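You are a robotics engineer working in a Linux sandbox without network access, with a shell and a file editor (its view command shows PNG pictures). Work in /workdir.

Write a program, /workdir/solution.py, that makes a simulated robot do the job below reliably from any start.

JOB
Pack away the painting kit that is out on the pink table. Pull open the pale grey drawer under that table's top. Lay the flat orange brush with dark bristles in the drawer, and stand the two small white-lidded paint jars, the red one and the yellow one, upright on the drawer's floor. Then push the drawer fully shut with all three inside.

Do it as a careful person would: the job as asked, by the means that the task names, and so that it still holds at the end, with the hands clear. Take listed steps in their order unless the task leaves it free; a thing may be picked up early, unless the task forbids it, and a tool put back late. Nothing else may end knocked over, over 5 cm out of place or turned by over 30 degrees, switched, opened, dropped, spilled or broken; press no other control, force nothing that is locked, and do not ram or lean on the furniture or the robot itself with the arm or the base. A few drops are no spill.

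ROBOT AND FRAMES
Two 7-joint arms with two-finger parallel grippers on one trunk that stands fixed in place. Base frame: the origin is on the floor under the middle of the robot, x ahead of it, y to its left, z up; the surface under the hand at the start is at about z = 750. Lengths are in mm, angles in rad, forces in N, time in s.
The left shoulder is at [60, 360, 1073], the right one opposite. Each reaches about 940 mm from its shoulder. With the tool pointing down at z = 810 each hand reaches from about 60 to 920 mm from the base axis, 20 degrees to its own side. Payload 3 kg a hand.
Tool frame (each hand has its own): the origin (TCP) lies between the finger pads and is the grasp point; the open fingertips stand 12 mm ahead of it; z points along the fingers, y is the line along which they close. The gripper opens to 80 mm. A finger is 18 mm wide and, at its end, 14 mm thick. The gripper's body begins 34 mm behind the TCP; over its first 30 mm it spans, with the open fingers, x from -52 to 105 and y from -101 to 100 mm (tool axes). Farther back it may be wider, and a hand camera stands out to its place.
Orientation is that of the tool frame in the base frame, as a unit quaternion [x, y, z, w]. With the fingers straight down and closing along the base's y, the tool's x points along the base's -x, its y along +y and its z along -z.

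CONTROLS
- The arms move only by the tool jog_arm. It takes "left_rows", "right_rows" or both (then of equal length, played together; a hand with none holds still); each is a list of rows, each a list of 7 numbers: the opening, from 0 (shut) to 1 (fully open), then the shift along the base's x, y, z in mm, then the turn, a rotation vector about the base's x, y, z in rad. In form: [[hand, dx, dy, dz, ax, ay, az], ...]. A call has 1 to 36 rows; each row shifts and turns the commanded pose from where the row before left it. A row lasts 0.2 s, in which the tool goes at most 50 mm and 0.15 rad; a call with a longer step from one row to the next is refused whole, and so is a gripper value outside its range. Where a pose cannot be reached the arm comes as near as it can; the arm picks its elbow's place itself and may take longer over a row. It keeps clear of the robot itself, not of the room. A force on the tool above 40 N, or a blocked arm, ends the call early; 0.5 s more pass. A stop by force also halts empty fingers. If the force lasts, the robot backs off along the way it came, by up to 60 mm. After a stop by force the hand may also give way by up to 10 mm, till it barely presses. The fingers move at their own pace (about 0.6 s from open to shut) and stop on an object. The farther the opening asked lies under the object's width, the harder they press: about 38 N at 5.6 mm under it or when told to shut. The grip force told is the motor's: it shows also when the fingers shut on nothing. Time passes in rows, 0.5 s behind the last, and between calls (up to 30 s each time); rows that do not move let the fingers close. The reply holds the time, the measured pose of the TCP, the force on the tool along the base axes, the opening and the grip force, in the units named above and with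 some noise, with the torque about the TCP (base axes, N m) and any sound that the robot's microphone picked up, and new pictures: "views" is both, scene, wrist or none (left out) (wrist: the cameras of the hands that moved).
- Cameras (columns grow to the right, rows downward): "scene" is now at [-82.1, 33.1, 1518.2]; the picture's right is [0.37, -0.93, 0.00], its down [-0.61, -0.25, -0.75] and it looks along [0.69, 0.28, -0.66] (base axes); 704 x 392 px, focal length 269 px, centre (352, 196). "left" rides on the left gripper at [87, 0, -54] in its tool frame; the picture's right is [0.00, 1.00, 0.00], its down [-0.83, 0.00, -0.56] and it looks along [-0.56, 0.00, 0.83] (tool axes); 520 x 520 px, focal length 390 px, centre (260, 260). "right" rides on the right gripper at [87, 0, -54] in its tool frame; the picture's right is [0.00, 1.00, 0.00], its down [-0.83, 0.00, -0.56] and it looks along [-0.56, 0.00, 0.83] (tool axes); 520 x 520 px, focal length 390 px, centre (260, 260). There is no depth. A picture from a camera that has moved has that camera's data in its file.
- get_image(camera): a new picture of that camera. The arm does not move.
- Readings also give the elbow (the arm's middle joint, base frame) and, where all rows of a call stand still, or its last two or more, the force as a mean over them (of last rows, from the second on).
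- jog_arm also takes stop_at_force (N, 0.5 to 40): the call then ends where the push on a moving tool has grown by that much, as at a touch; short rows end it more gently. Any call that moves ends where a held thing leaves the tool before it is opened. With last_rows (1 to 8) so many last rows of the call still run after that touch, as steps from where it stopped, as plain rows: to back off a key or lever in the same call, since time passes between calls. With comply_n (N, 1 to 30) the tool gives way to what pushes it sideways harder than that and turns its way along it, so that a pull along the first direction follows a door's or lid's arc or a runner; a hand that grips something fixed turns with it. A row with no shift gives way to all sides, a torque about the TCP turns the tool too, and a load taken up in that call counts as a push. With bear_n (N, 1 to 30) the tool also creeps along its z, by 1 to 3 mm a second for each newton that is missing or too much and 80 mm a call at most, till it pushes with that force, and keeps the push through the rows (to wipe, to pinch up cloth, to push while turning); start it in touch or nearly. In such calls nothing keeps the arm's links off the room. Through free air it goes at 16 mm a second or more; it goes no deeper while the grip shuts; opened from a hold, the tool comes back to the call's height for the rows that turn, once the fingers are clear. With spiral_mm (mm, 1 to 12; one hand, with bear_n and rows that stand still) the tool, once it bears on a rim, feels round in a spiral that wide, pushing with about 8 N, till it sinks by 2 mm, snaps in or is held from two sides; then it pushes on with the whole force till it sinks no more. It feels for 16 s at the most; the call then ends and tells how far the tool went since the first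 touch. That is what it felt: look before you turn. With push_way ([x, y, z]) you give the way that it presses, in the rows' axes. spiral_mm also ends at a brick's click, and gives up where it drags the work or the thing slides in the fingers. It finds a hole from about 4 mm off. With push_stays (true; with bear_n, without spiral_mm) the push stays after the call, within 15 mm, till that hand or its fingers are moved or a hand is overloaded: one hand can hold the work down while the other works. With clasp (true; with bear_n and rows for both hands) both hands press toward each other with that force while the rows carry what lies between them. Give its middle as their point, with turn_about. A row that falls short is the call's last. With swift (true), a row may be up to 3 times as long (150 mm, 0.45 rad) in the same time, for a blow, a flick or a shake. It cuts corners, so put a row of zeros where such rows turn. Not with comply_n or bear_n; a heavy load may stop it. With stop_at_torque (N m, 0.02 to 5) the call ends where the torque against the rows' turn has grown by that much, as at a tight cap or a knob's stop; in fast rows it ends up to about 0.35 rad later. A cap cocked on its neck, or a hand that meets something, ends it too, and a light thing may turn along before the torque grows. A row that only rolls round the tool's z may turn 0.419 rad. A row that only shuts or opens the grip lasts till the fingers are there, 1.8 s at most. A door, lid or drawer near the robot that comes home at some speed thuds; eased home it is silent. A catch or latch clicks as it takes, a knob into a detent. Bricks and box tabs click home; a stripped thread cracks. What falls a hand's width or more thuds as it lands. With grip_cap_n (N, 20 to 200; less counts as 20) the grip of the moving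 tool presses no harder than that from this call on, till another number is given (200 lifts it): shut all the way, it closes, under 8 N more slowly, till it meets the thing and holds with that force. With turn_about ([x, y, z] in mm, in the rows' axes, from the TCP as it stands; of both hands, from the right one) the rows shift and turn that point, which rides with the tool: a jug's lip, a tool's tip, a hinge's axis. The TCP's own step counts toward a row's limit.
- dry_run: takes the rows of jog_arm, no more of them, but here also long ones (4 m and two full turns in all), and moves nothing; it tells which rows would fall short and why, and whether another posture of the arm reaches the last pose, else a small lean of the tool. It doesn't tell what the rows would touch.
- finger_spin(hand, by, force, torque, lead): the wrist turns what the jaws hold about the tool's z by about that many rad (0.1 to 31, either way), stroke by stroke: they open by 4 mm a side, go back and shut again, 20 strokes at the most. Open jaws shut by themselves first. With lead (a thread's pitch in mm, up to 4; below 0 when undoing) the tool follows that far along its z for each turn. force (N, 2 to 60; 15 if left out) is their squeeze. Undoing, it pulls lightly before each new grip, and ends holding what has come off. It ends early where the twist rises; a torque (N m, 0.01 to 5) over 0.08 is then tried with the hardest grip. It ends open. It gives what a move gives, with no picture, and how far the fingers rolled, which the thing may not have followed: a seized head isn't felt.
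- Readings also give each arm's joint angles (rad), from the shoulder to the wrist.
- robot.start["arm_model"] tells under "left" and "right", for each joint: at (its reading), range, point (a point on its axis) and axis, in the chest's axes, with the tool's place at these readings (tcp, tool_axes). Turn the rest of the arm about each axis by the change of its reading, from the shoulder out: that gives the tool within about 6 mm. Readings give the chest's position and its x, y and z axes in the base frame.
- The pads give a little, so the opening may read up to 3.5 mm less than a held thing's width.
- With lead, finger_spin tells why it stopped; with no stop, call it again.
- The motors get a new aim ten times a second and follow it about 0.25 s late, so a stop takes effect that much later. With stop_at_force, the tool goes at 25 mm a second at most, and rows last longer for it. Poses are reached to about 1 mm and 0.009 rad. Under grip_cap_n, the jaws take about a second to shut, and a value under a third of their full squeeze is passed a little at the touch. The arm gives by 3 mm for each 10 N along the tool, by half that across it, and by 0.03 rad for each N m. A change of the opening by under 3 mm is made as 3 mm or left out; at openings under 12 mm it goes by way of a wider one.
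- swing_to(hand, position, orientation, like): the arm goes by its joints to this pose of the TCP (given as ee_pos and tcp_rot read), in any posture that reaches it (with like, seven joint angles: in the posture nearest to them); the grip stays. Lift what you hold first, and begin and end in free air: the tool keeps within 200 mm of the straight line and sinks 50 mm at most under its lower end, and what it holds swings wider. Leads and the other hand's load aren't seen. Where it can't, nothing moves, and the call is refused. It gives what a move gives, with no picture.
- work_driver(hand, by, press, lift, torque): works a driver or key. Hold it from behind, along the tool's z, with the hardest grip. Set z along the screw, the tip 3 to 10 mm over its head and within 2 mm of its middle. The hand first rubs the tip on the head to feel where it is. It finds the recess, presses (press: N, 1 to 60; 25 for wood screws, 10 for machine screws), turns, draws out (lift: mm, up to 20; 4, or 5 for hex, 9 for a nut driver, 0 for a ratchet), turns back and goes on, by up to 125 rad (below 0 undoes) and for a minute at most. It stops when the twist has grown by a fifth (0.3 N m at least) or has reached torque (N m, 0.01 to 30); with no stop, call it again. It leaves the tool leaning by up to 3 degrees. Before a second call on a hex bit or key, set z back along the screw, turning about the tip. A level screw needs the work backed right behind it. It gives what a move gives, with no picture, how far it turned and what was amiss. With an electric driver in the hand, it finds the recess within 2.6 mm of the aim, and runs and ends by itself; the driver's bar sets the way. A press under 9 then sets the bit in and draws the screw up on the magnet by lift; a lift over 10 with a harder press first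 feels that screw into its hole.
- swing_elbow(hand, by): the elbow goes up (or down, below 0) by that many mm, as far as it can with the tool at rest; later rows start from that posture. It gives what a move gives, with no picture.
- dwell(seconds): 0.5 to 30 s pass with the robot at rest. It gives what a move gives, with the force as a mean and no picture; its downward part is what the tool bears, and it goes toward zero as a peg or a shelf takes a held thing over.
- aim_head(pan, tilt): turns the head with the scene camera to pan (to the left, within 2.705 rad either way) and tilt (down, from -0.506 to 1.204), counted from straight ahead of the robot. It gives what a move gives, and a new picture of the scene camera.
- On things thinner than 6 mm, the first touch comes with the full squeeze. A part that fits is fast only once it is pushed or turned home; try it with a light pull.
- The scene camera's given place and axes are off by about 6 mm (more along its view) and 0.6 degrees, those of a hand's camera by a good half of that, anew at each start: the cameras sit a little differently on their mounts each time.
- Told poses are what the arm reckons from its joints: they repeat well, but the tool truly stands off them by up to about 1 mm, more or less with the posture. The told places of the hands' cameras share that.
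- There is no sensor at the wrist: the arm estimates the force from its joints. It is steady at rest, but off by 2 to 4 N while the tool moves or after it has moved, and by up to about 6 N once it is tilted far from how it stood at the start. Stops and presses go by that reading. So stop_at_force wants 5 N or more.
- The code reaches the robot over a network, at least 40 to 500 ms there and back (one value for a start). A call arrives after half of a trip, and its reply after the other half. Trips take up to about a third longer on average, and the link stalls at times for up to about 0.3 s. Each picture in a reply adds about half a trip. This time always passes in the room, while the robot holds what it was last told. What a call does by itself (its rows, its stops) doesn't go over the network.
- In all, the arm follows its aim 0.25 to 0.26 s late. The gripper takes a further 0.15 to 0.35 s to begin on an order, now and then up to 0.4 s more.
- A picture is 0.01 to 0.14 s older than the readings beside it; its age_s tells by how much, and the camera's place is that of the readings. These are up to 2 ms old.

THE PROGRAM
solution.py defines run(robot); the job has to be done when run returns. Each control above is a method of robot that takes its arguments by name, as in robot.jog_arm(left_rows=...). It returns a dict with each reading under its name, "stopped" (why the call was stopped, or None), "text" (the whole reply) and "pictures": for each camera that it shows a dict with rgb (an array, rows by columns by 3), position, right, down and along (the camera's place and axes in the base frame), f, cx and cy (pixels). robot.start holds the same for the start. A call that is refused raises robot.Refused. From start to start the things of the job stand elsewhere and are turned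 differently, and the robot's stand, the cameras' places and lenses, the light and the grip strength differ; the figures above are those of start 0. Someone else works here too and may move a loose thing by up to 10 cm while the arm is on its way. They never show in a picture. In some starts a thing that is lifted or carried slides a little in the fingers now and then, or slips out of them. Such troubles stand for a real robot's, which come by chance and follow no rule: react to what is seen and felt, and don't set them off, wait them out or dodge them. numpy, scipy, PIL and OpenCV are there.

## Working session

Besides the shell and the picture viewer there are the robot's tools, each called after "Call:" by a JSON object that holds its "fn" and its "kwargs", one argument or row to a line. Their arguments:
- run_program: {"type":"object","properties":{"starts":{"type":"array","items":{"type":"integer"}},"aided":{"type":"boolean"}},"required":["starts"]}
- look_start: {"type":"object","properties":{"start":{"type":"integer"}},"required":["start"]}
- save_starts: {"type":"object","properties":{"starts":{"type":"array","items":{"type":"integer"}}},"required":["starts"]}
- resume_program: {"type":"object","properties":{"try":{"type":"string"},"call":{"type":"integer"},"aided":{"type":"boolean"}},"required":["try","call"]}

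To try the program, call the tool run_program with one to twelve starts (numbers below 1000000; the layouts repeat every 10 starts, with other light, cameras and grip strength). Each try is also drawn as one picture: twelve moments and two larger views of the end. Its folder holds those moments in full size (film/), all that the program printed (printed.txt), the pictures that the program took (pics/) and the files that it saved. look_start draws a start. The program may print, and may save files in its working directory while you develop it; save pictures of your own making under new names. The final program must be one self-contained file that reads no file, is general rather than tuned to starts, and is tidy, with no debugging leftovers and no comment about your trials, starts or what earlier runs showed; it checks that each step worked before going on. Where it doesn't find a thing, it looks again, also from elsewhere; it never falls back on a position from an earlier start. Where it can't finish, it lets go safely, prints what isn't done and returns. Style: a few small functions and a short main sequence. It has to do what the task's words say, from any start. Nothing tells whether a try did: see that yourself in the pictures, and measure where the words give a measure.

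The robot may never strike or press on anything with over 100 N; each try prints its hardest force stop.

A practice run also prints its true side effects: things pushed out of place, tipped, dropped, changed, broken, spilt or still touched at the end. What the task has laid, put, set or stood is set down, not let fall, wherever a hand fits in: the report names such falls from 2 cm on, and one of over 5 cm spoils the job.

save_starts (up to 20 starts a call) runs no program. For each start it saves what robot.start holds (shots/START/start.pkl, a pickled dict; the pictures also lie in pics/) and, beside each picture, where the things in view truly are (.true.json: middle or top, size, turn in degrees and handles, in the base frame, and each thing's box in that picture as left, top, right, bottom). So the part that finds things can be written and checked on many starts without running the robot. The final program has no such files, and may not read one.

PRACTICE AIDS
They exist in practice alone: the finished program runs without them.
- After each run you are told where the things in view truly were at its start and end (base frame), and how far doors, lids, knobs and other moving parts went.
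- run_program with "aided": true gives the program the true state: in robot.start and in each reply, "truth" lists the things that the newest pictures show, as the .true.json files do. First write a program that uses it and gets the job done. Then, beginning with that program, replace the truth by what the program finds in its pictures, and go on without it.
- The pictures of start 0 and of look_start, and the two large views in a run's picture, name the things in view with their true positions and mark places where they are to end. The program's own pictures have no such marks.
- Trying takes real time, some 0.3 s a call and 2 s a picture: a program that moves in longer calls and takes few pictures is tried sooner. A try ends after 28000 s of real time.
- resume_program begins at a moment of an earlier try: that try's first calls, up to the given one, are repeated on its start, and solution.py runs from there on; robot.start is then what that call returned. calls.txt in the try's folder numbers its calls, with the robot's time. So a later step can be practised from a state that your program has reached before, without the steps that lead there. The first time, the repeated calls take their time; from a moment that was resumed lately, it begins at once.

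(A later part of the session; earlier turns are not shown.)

View /workdir/v/scenes.png

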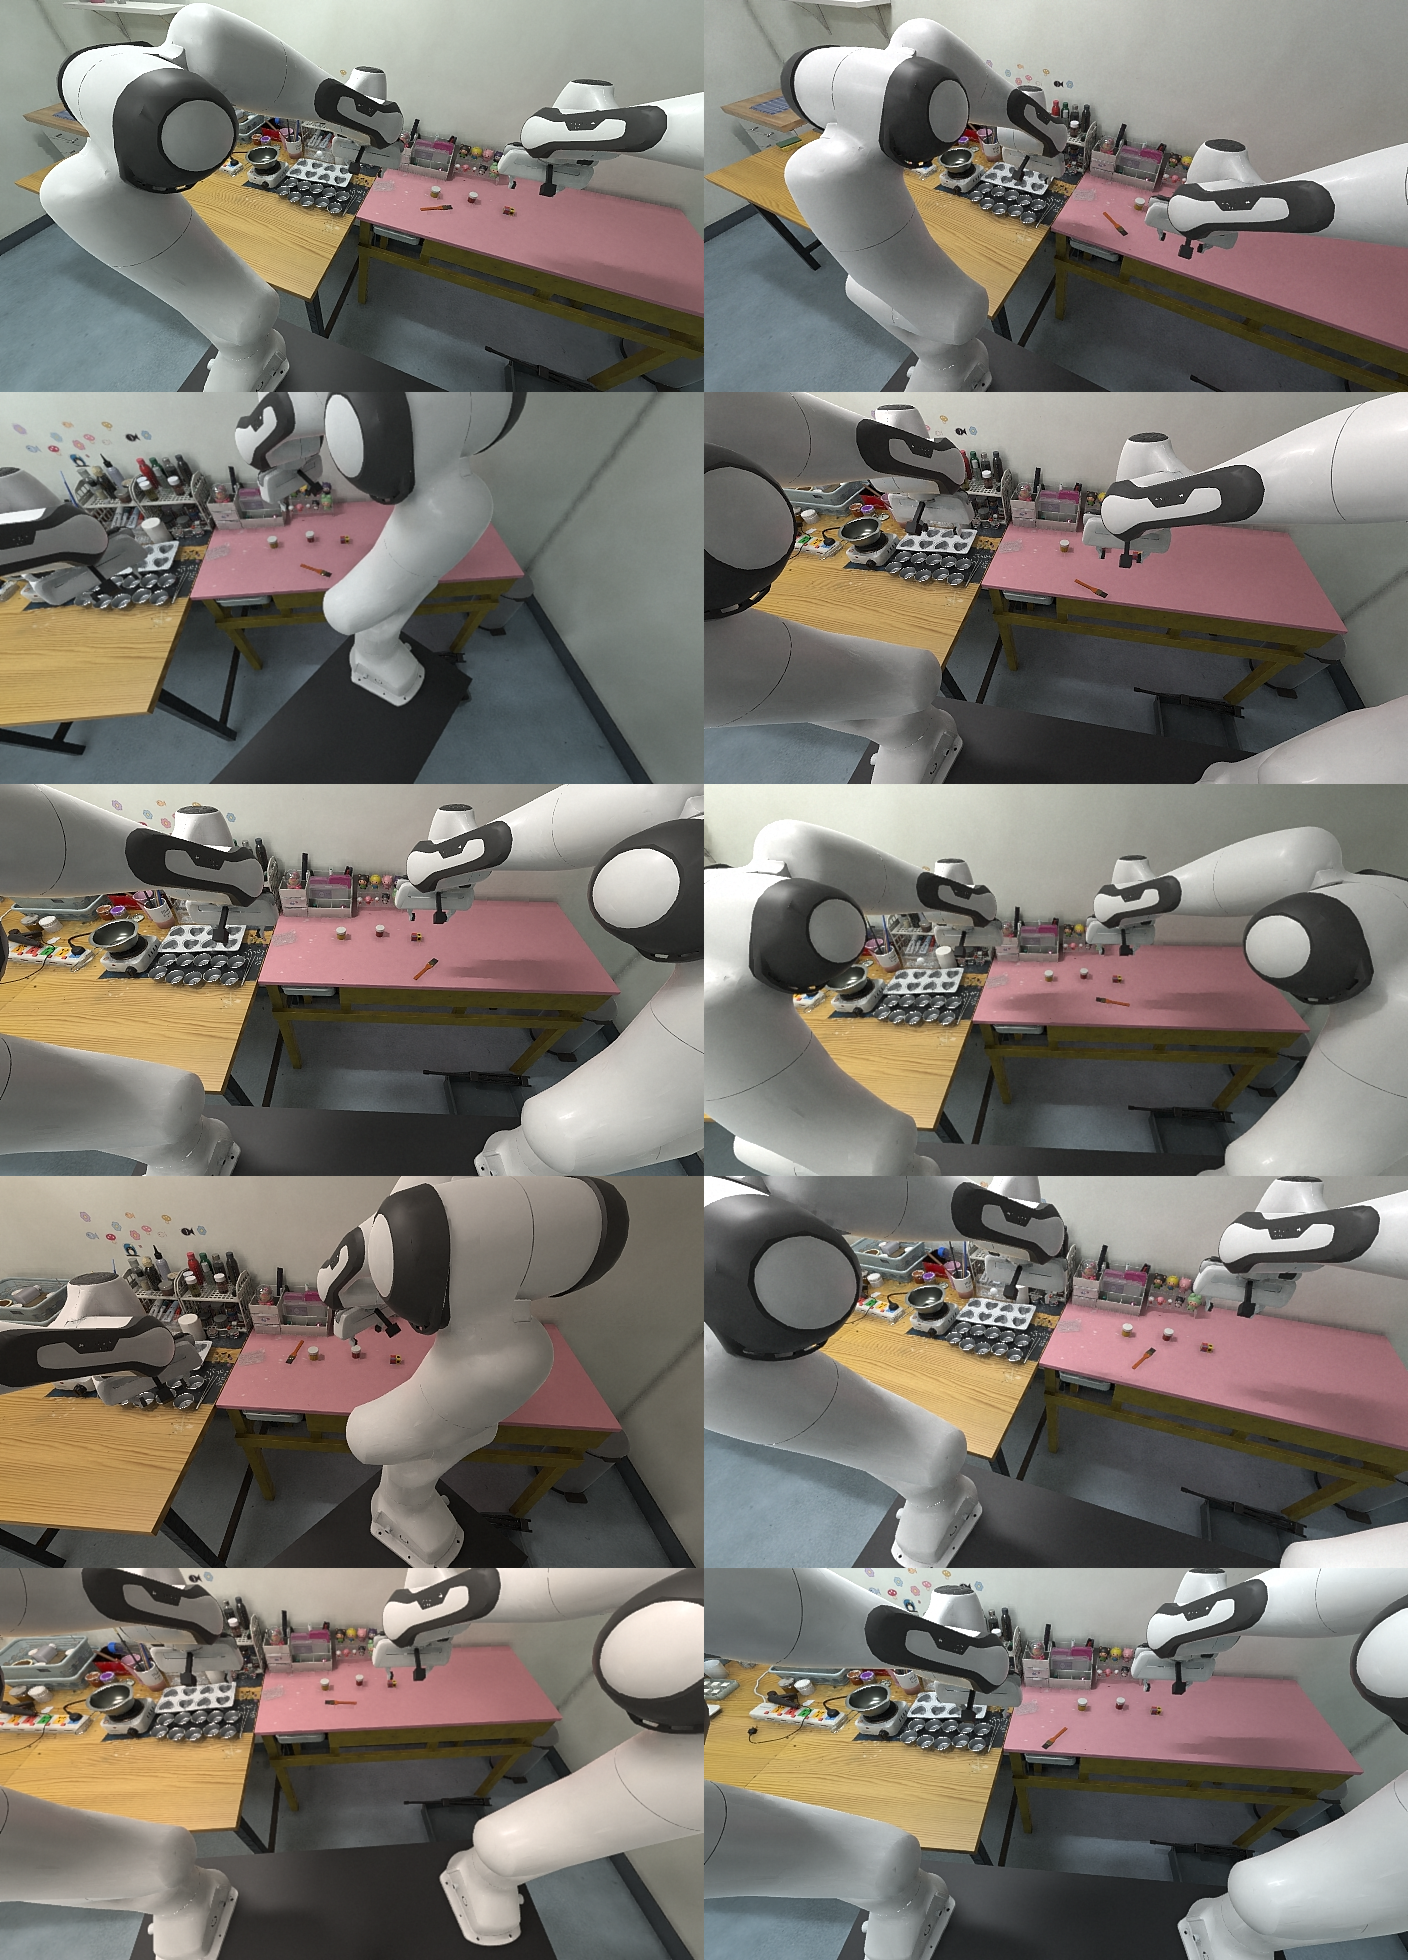

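View /workdir/v/hands.png

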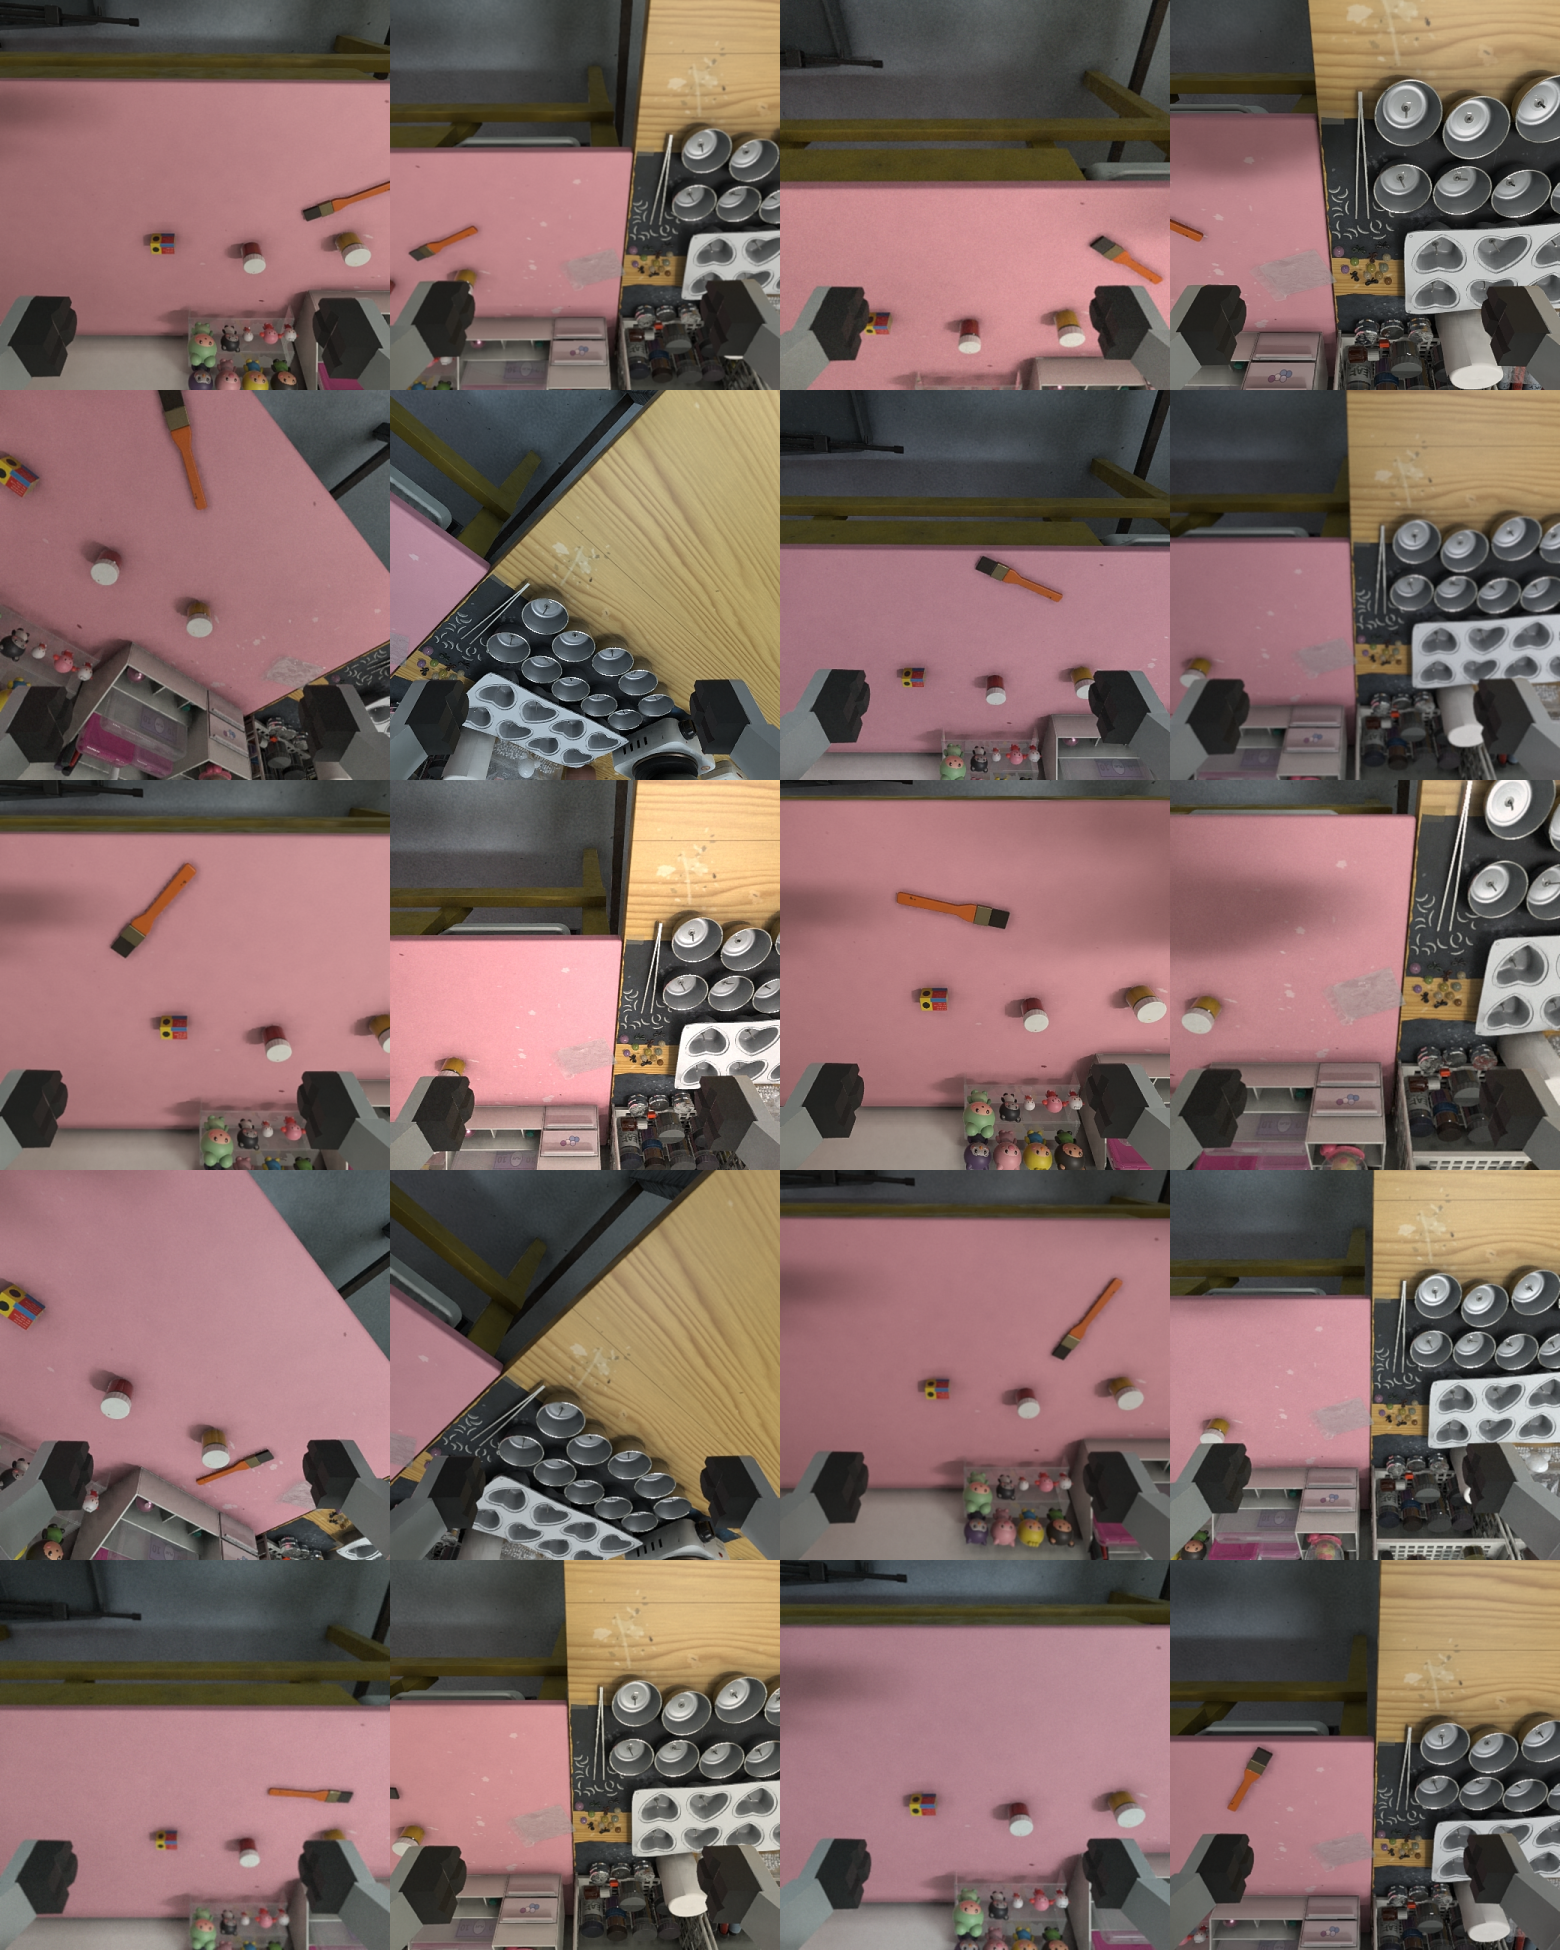

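View /workdir/v/s0.png

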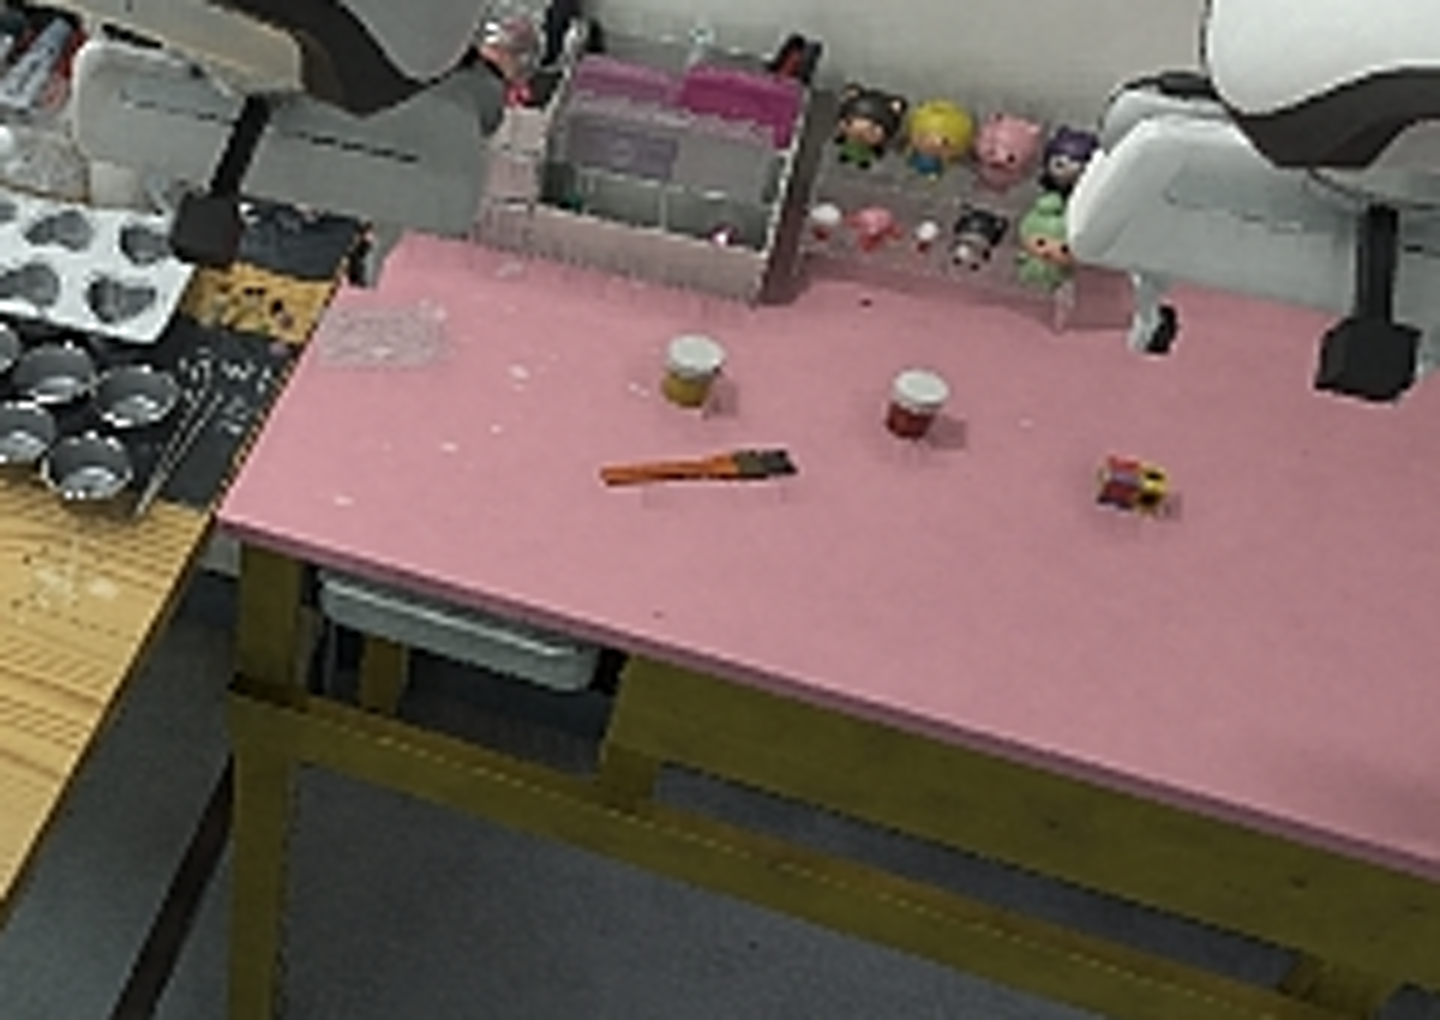

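```bash
cd /workdir; cat > lib0.py <<'E'
import numpy as np, pickle
from scipy.spatial.transform import Rotation as Rot
def orient(yaw=0,pitch=0,roll=0):
    down=np.diag([-1.,1,-1])
    return Rot.from_euler('z',yaw).as_matrix()@Rot.from_euler('y',-pitch).as_matrix()@down@Rot.from_euler('z',roll).as_matrix()
class Arm:
    def __init__(s,robot,side,st):
        s.r=robot;s.side=side;s.st=st;s.grip=min(1,st[side+'_width']/80)
    @property
    def p(s): return np.array(s.st[s.side+'_ee_pos'],float)
    @property
    def R(s): return Rot.from_quat(s.st[s.side+'_tcp_rot']).as_matrix()
    def rows(s,rows,**kw):
        s.st=s.r.jog_arm(**{s.side+'_rows':[[float(v) for v in r] for r in rows]},**kw)
        st=s.st;h=s.side
        print(f"t={st['t']} {h} p={st[h+'_ee_pos']} F={st[h+'_wrist_force']} w={st[h+'_width']} g={st[h+'_grip_force']} q={st[h+'_joint angles']} stop={st['stopped']}")
        return s.st
    def go(s,p=None,R=None,grip=None,step=35,**kw):
        if grip is not None:s.grip=grip
        d=np.zeros(3) if p is None else np.array(p,float)-s.p
        w=np.zeros(3) if R is None else Rot.from_matrix(R@s.R.T).as_rotvec()
        n=int(max(1,np.ceil(np.linalg.norm(d)/step),np.ceil(np.linalg.norm(w)/.13)))
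        rows=[[s.grip,*(d/n),*(w/n)]]*n
        for i in range(0,n,36):
            s.rows(rows[i:i+36],**kw)
            if s.st['stopped']:break
        return s.st
    def look(s):
        return s.r.get_image(camera=s.side)
E
cat lib0.py > solution.py; cat >> solution.py <<'E'
def run(robot):
    L=Arm(robot,'left',robot.start);Rr=Arm(robot,'right',robot.start)
    Rr.go([520,-330,1050])
    L.go([560,140,900],orient());r=L.look();print(r['text'])
    L.go([500,140,800],orient(0,.4));L.look()
    L.go([520,140,740],orient(0,.6));L.look()
    L.go([550,140,700],orient(0,.9));L.look()
    L.go([550,140,690],orient(0,1.2));L.look()
    L.go([530,100,700],orient(0.5,.9));L.look()
    r=robot.aim_head(pan=0.1,tilt=.85);print(r['text'])
    L.go([500,140,850],orient(0,.4))
E
```

```text
(no output)
```

Call:
{"fn": "run_program", "kwargs": {
  "starts": [0],
  "aided": true
}}

```text
start 0: the program ran to its end; ended at 13 s after 15 calls; force stops 0; side effects: none; picture: runs/002_start0/film.png
truly, at the start (base frame, mm): pink table drawer middle [777.0, 137.0, 675.0], slid to 0.0 (shut 0.0, open 210.0); orange flat brush middle [780.0, 10.0, 753.0], turned -63.0 degrees; red paint jar middle [880.0, -120.0, 768.0], turned -90.0 degrees; yellow paint jar middle [860.0, 30.0, 768.0], turned -90.0 degrees; candle tin middle [609.0, 388.0, 763.0], turned -90.0 degrees; steel tweezers middle [668.0, 342.0, 754.0], turned 1.0 degrees; tweezers leaf middle [655.0, 350.0, 755.0], turned to -0.0 degrees (shut 6.0, open 0.0); curled wax shaving middle [703.0, 317.0, 751.0], turned -67.0 degrees; curled wax shaving middle [709.0, 326.0, 751.0], turned -42.0 degrees; curled wax shaving middle [716.0, 317.0, 751.0], turned 55.0 degrees; candle tin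 middle [687.0, 389.0, 763.0], turned -90.0 degrees; curled wax shaving middle [727.0, 329.0, 751.0], turned -2.0 degrees; candle tin middle [622.0, 450.0, 763.0], turned -90.0 degrees; boxed eraser middle [860.0, -260.0, 762.0], turned -90.0 degrees; curled wax shaving middle [728.0, 365.0, 751.0], turned 53.0 degrees; red paint jar lid middle [880.0, -120.0, 784.0], turned -90.0 degrees
truly, at the end (base frame, mm): pink table drawer middle [777.0, 137.0, 675.0], slid to 0.0 (shut 0.0, open 210.0); orange flat brush middle [780.0, 10.0, 753.0], turned -63.0 degrees; red paint jar middle [880.0, -120.0, 768.0], turned -90.0 degrees; yellow paint jar middle [860.0, 30.0, 768.0], turned -90.0 degrees; candle tin middle [609.0, 388.0, 763.0], turned -90.0 degrees; candle tin middle [622.0, 450.0, 763.0], turned -90.0 degrees; yellow paint jar lid middle [860.0, 30.0, 784.0], turned -90.0 degrees
truly, parts that move: pink table drawer slides from 0 (shut) to 210 (open) mm: 0 at the start, 0 to 0 on the way, 0 at the end; tweezers leaf turns from 6 (shut) to 0 (open) degrees: -0 at the start, -0 to -0 on the way, -0 at the end
t=1.6 right p=[520.3, -330.5, 1049.2] F=[0.6, -3.2, 1.0] w=80.1 g=0.2 q=[0.087, -0.234, -0.023, 2.389, -0.003, 0.984, 0.066] stop=None
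t=3.4 left p=[559.8, 139.5, 899.8] F=[0.5, 1.0, -0.1] w=80.1 g=0.1 q=[0.232, 0.253, 0.183, 2.231, -0.075, 0.665, 0.468] stop=None
taken
t=5.4 left p=[499.9, 141.3, 800.8] F=[1.6, 1.5, 1.1] w=80.1 g=0.1 q=[1.119, 0.513, -0.745, 2.503, -0.913, -0.197, 1.435] stop=None
t=6.6 left p=[521.1, 139.4, 740.2] F=[0.1, 0.1, 1.6] w=80.1 g=0.1 q=[1.403, 1.021, -0.906, 2.449, -0.489, -0.557, 1.44] stop=None
t=7.6 left p=[526.8, 138.9, 732.7] F=[0.3, 0.7, 0.6] w=80.1 g=0.1 q=[1.302, 0.972, -0.719, 2.461, -0.084, -0.565, 1.051] stop=None
t=8.5 left p=[527.1, 139.1, 731.5] F=[0.4, 0.3, 1.4] w=80.1 g=0.1 q=[1.288, 0.967, -0.689, 2.459, -0.023, -0.567, 0.993] stop=None
t=10.2 left p=[530.1, 100.6, 700.5] F=[-0.4, 2.2, 0.8] w=80.1 g=0.1 q=[1.808, 1.407, -0.855, 2.217, 0.583, 0.03, 1.347] stop=None
t: 11.6
left_ee_pos: [530.4, 99.6, 700.8]
left_tcp_rot: [-0.221, 0.872, 0.107, 0.423]
left_wrist_force: [-1.2, 1.8, 0.1]
left_ft_torque: [0.04, -0.09, 0.11]
left_width: 80.1
left_grip_force: 0.1
left_joint angles: [1.808, 1.407, -0.855, 2.215, 0.581, 0.028, 1.346]
left_elbow: [45.0, 34.0, 1071.2]
right_ee_pos: [520.3, -330.2, 1049.6]
right_tcp_rot: [0.0, 1.0, 0.0, 0.0]
right_wrist_force: [0.1, -1.1, 2.2]
right_ft_torque: [0.24, -0.04, -0.07]
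right_width: 80.1
right_grip_force: 0.2
right_joint angles: [0.087, -0.232, -0.021, 2.388, -0.005, 0.988, 0.07]
right_elbow: [67.9, -361.1, 1399.8]
chest position: [-0.0, -0.2, 1072.9]
chest axes: [[1.0, 0.0, 0.0], [0.0, 1.0, 0.0], [0.0, 0.0, 1.0]]
head pan, tilt: [0.099, 0.848]
t=13.4 left p=[499.3, 139.4, 850.5] F=[0.1, 0.6, -0.7] w=80.1 g=0.1 q=[1.307, 0.333, -0.764, 2.63, 0.005, -0.07, 0.604] stop=None
```

```bash
cd /workdir; ls -R runs/002_start0 | head -60; cat runs/002_start0/calls.txt; cat > mont.py <<'E'
import sys,cv2,numpy as np,glob
def mont(files,out,cols=3,h=520):
    ims=[]
    for f in files:
        im=cv2.imread(f); s=min(h/im.shape[0],h/im.shape[1]) if im.shape[1]>im.shape[0] else h/im.shape[0]
        im=cv2.resize(im,None,fx=s,fy=s,interpolation=cv2.INTER_AREA if s<1 else cv2.INTER_CUBIC)
        c=np.zeros((h,h,3),np.uint8);c[:im.shape[0],:im.shape[1]]=im[:h,:h]
        cv2.putText(c,'/'.join(f.split('/')[-3:]).replace('pics/','').replace('.png',''),(3,14),0,.45,(0,255,255),1)
        ims.append(c)
    while len(ims)%cols: ims.append(np.zeros_like(ims[0]))
    cv2.imwrite(out,np.vstack([np.hstack(ims[i:i+cols]) for i in range(0,len(ims),cols)]))
if __name__=='__main__':
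    mont(sys.argv[4:],sys.argv[1],int(sys.argv[2]),int(sys.argv[3]))
E
python3 mont.py v/m.png 3 520 runs/002_start0/pics/*left.png runs/002_start0/pics/*scene.png
```

```text
runs/002_start0:
calls.txt
film
film.png
pics
printed.txt
solution.py

runs/002_start0/film:
00_0s.png
01_0s.png
02_5s.png
03_5s.png
04_5s.png
05_5s.png
06_12s.png
07_12s.png
08_12s.png
09_12s.png
10_13s.png
11_13s.png

runs/002_start0/pics:
000_left.json
000_left.png
000_right.json
000_right.png
000_scene.json
000_scene.png
003_left.json
003_left.png
006_left.json
006_left.png
008_left.json
008_left.png
010_left.json
010_left.png
012_left.json
012_left.png
014_left.json
014_left.png
015_scene.json
015_scene.png
1 1.6 s jog_arm
2 3.4 s jog_arm
3 3.5 s get_image
4 5.4 s jog_arm
5 5.5 s get_image
6 6.6 s jog_arm
7 6.6 s get_image
8 7.6 s jog_arm
9 7.7 s get_image
10 8.5 s jog_arm
11 8.6 s get_image
12 10.2 s jog_arm
13 10.3 s get_image
14 11.6 s aim_head
15 13.4 s jog_arm
```

View /workdir/v/m.png

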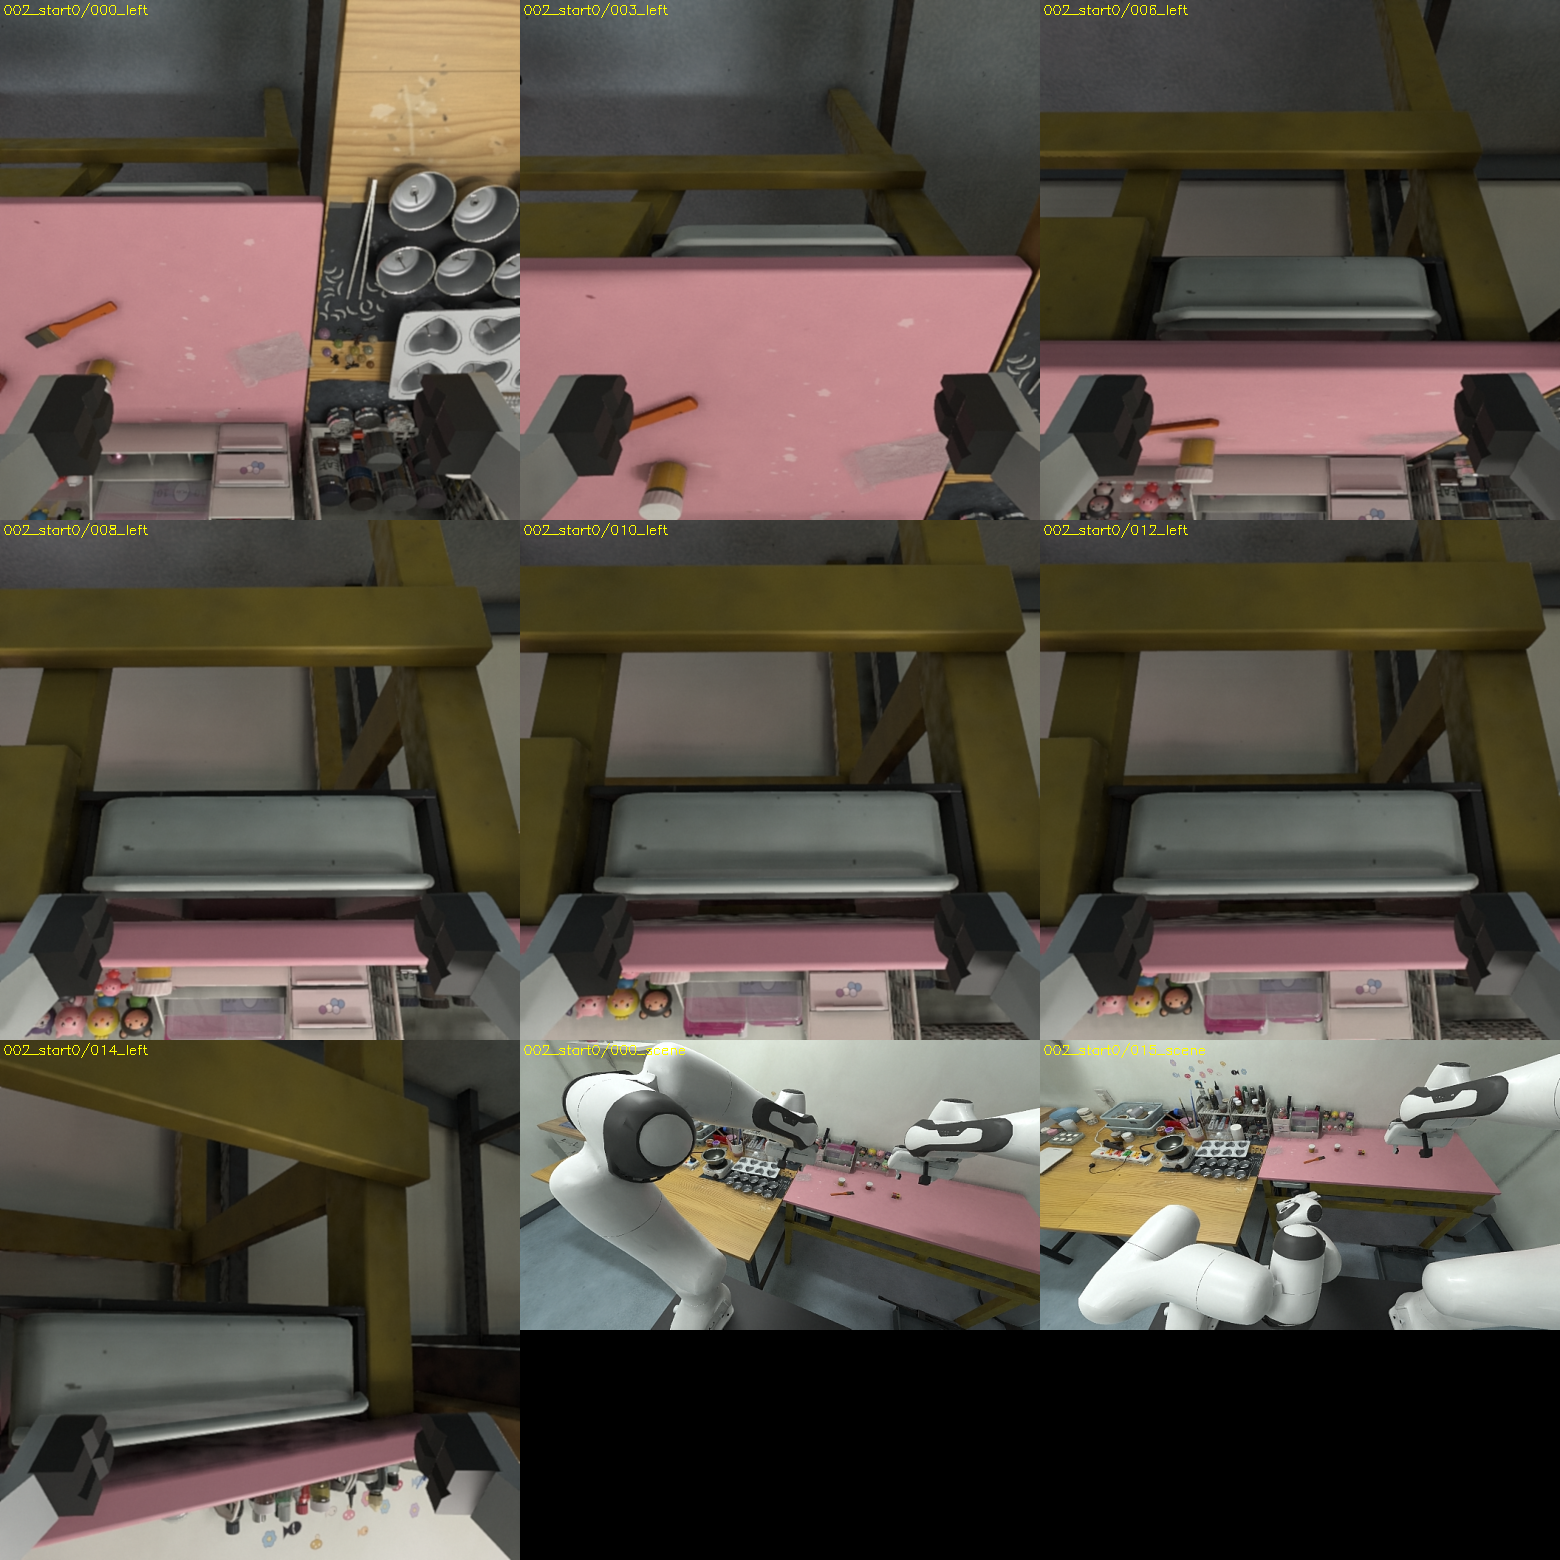

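```bash
cd /workdir; cat > geo.py <<'E'
import json,numpy as np,cv2
def load(f):
    f=f.replace('.png','')
    d=json.load(open(f+'.json'));d={k:np.array(v) if isinstance(v,list) else v for k,v in d.items()}
    d['rgb']=cv2.imread(f+'.png')[...,::-1].copy();return d
def ray(p,u,v):
    return p['along']+p['right']*(u-p['cx'])/p['f']+p['down']*(v-p['cy'])/p['f']
def onz(p,u,v,z):
    r=ray(p,u,v);return p['position']+r*(z-p['position'][2])/r[2]
def onx(p,u,v,x):
    r=ray(p,u,v);return p['position']+r*(x-p['position'][0])/r[0]
def proj(p,X):
    d=np.asarray(X,float)-p['position'];w=d@p['along']
    return np.stack([p['cx']+p['f']*(d@p['right'])/w,p['cy']+p['f']*(d@p['down'])/w],-1)
def tri(obs):
    A=np.zeros((3,3));b=np.zeros(3)
    for p,u,v in obs:
        r=ray(p,u,v);r/=np.linalg.norm(r);M=np.eye(3)-np.outer(r,r);A+=M;b+=M@p['position']
    return np.linalg.solve(A,b)
E
python3 -c "
from geo import *
import matplotlib; matplotlib.use('Agg')
import matplotlib.pyplot as plt
" 2>&1; python3 -c "
from geo import *
ims=[]
for n in ['000','003','006','008','012']:
    p=load(f'runs/002_start0/pics/{n}_left');print(n,p['position'],p['along'])
    u=int(proj(p,[623,142,712])[0]);v=int(proj(p,[623,142,712])[1]);print(proj(p,[623,142,712]))
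    v0=max(0,v-110)
    c=p['rgb'][v0:v0+210,u-25:u+25].astype(float);c=(255*(c/255)**.6).astype(np.uint8)
    c=cv2.resize(c,None,fx=5,fy=5,interpolation=cv2.INTER_CUBIC)
    for r in range((v0//10+1)*10,v0+210,10):
        y=int((r-v0)*5);cv2.line(c,(0,y),(15,y),(255,255,0));cv2.putText(c,str(r),(18,y+4),0,.4,(255,255,0))
    ims.append(c)
cv2.imwrite('v/m.png',np.hstack(ims)[...,::-1])
"
```

```text
Traceback (most recent call last):
  File "<string>", line 3, in <module>
    import matplotlib; matplotlib.use('Agg')
    ^^^^^^^^^^^^^^^^^
ModuleNotFoundError: No module named 'matplotlib'
000 [ 449.5  240.4 1101.3] [ 5.612e-01 -6.000e-04 -8.277e-01]
[168.71437728 190.44864344]
003 [473.3 140.4 952.6] [ 5.604e-01 -2.000e-04 -8.282e-01]
[262.26099899 245.04764318]
006 [399.1 141.9 815.9] [ 0.8396 -0.0053 -0.5433]
[262.03123171 314.91709968]
008 [418.6 139.2 734.9] [ 0.93    0.0019 -0.3675]
[265.09930299 365.7451579 ]
012 [425.7 139.2 720.1] [ 0.9519  0.0097 -0.3062]
[262.60158563 367.99307543]
```

View /workdir/v/m.png

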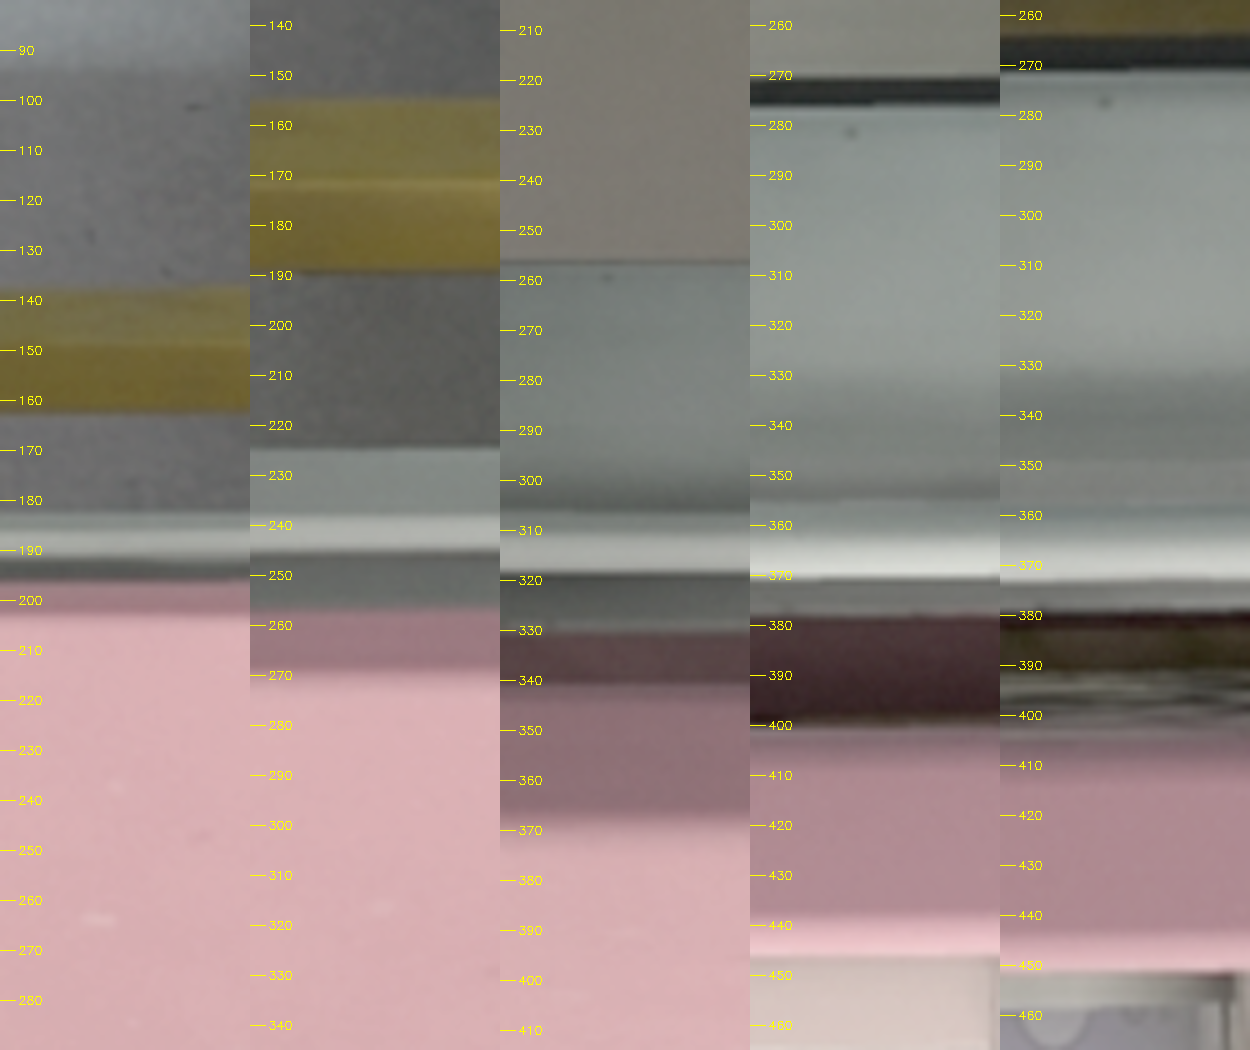

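```bash
cd /workdir; python3 -c "
from geo import *
P=[load(f'runs/002_start0/pics/{n}_left') for n in ['000','003','006','008','012']]
U=[169,262,262,265,262]
def t(name,vs):
    A=[];b=[]
    for p,u,v in zip(P,U,vs):
        if v is None: continue
        r=ray(p,u,v);n=np.array([-r[2],r[0]]);n/=np.linalg.norm(n);A.append(n);b.append(n@p['position'][[0,2]])
    x=np.linalg.lstsq(np.array(A),np.array(b),rcond=None)[0];print(name,x.round(1),(np.array(A)@x-b).round(1))
t('table top edge',[203,270,369,440,446])
t('table bottom edge',[196,256.5,341,401,404])
t('bead top/back',[192,245,318.5,370.5,372.5])
t('bead bottom/front',[182.5,238,306.5,355,357])
t('flange back',[None,None,330.5,378,379.5])
t('tray bottom',[None,224.5,257,276,271])
t('rail edge',[149,172,None,None,None])
p=P[3]
for u,v in [(84,363),(433,361),(103,280),(415,280),(97,350),(421,350)]: print(u,v,onx(p,u,v,622).round(),onx(p,u,v,645).round())
"

```

```text
table top edge [621.  746.4] [-0.1  0.3 -0.3  0.2  0. ]
table bottom edge [621.9 728.9] [ 0.2  0.1 -0.6 -0.   0.5]
bead top/back [622.8 714.2] [-0.9  1.1 -0.2 -0.1  0.1]
bead bottom/front [617.7 707.7] [ 1.9 -1.6 -0.9  0.4  0.6]
flange back [635.7 717.1] [-0.   0.1 -0.1]
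tray bottom [635.3 659.5] [ 0.3 -0.8  0.1  0.4]
rail edge [633.4 543.4] [-0. -0.]
84 363 [622.  50. 710.] [645.  40. 708.]
433 361 [622. 227. 710.] [645. 237. 707.]
103 280 [622.  53. 666.] [645.  44. 658.]
415 280 [622. 225. 667.] [645. 234. 659.]
97 350 [622.  56. 704.] [645.  46. 700.]
421 350 [622. 222. 705.] [645. 232. 701.]
```

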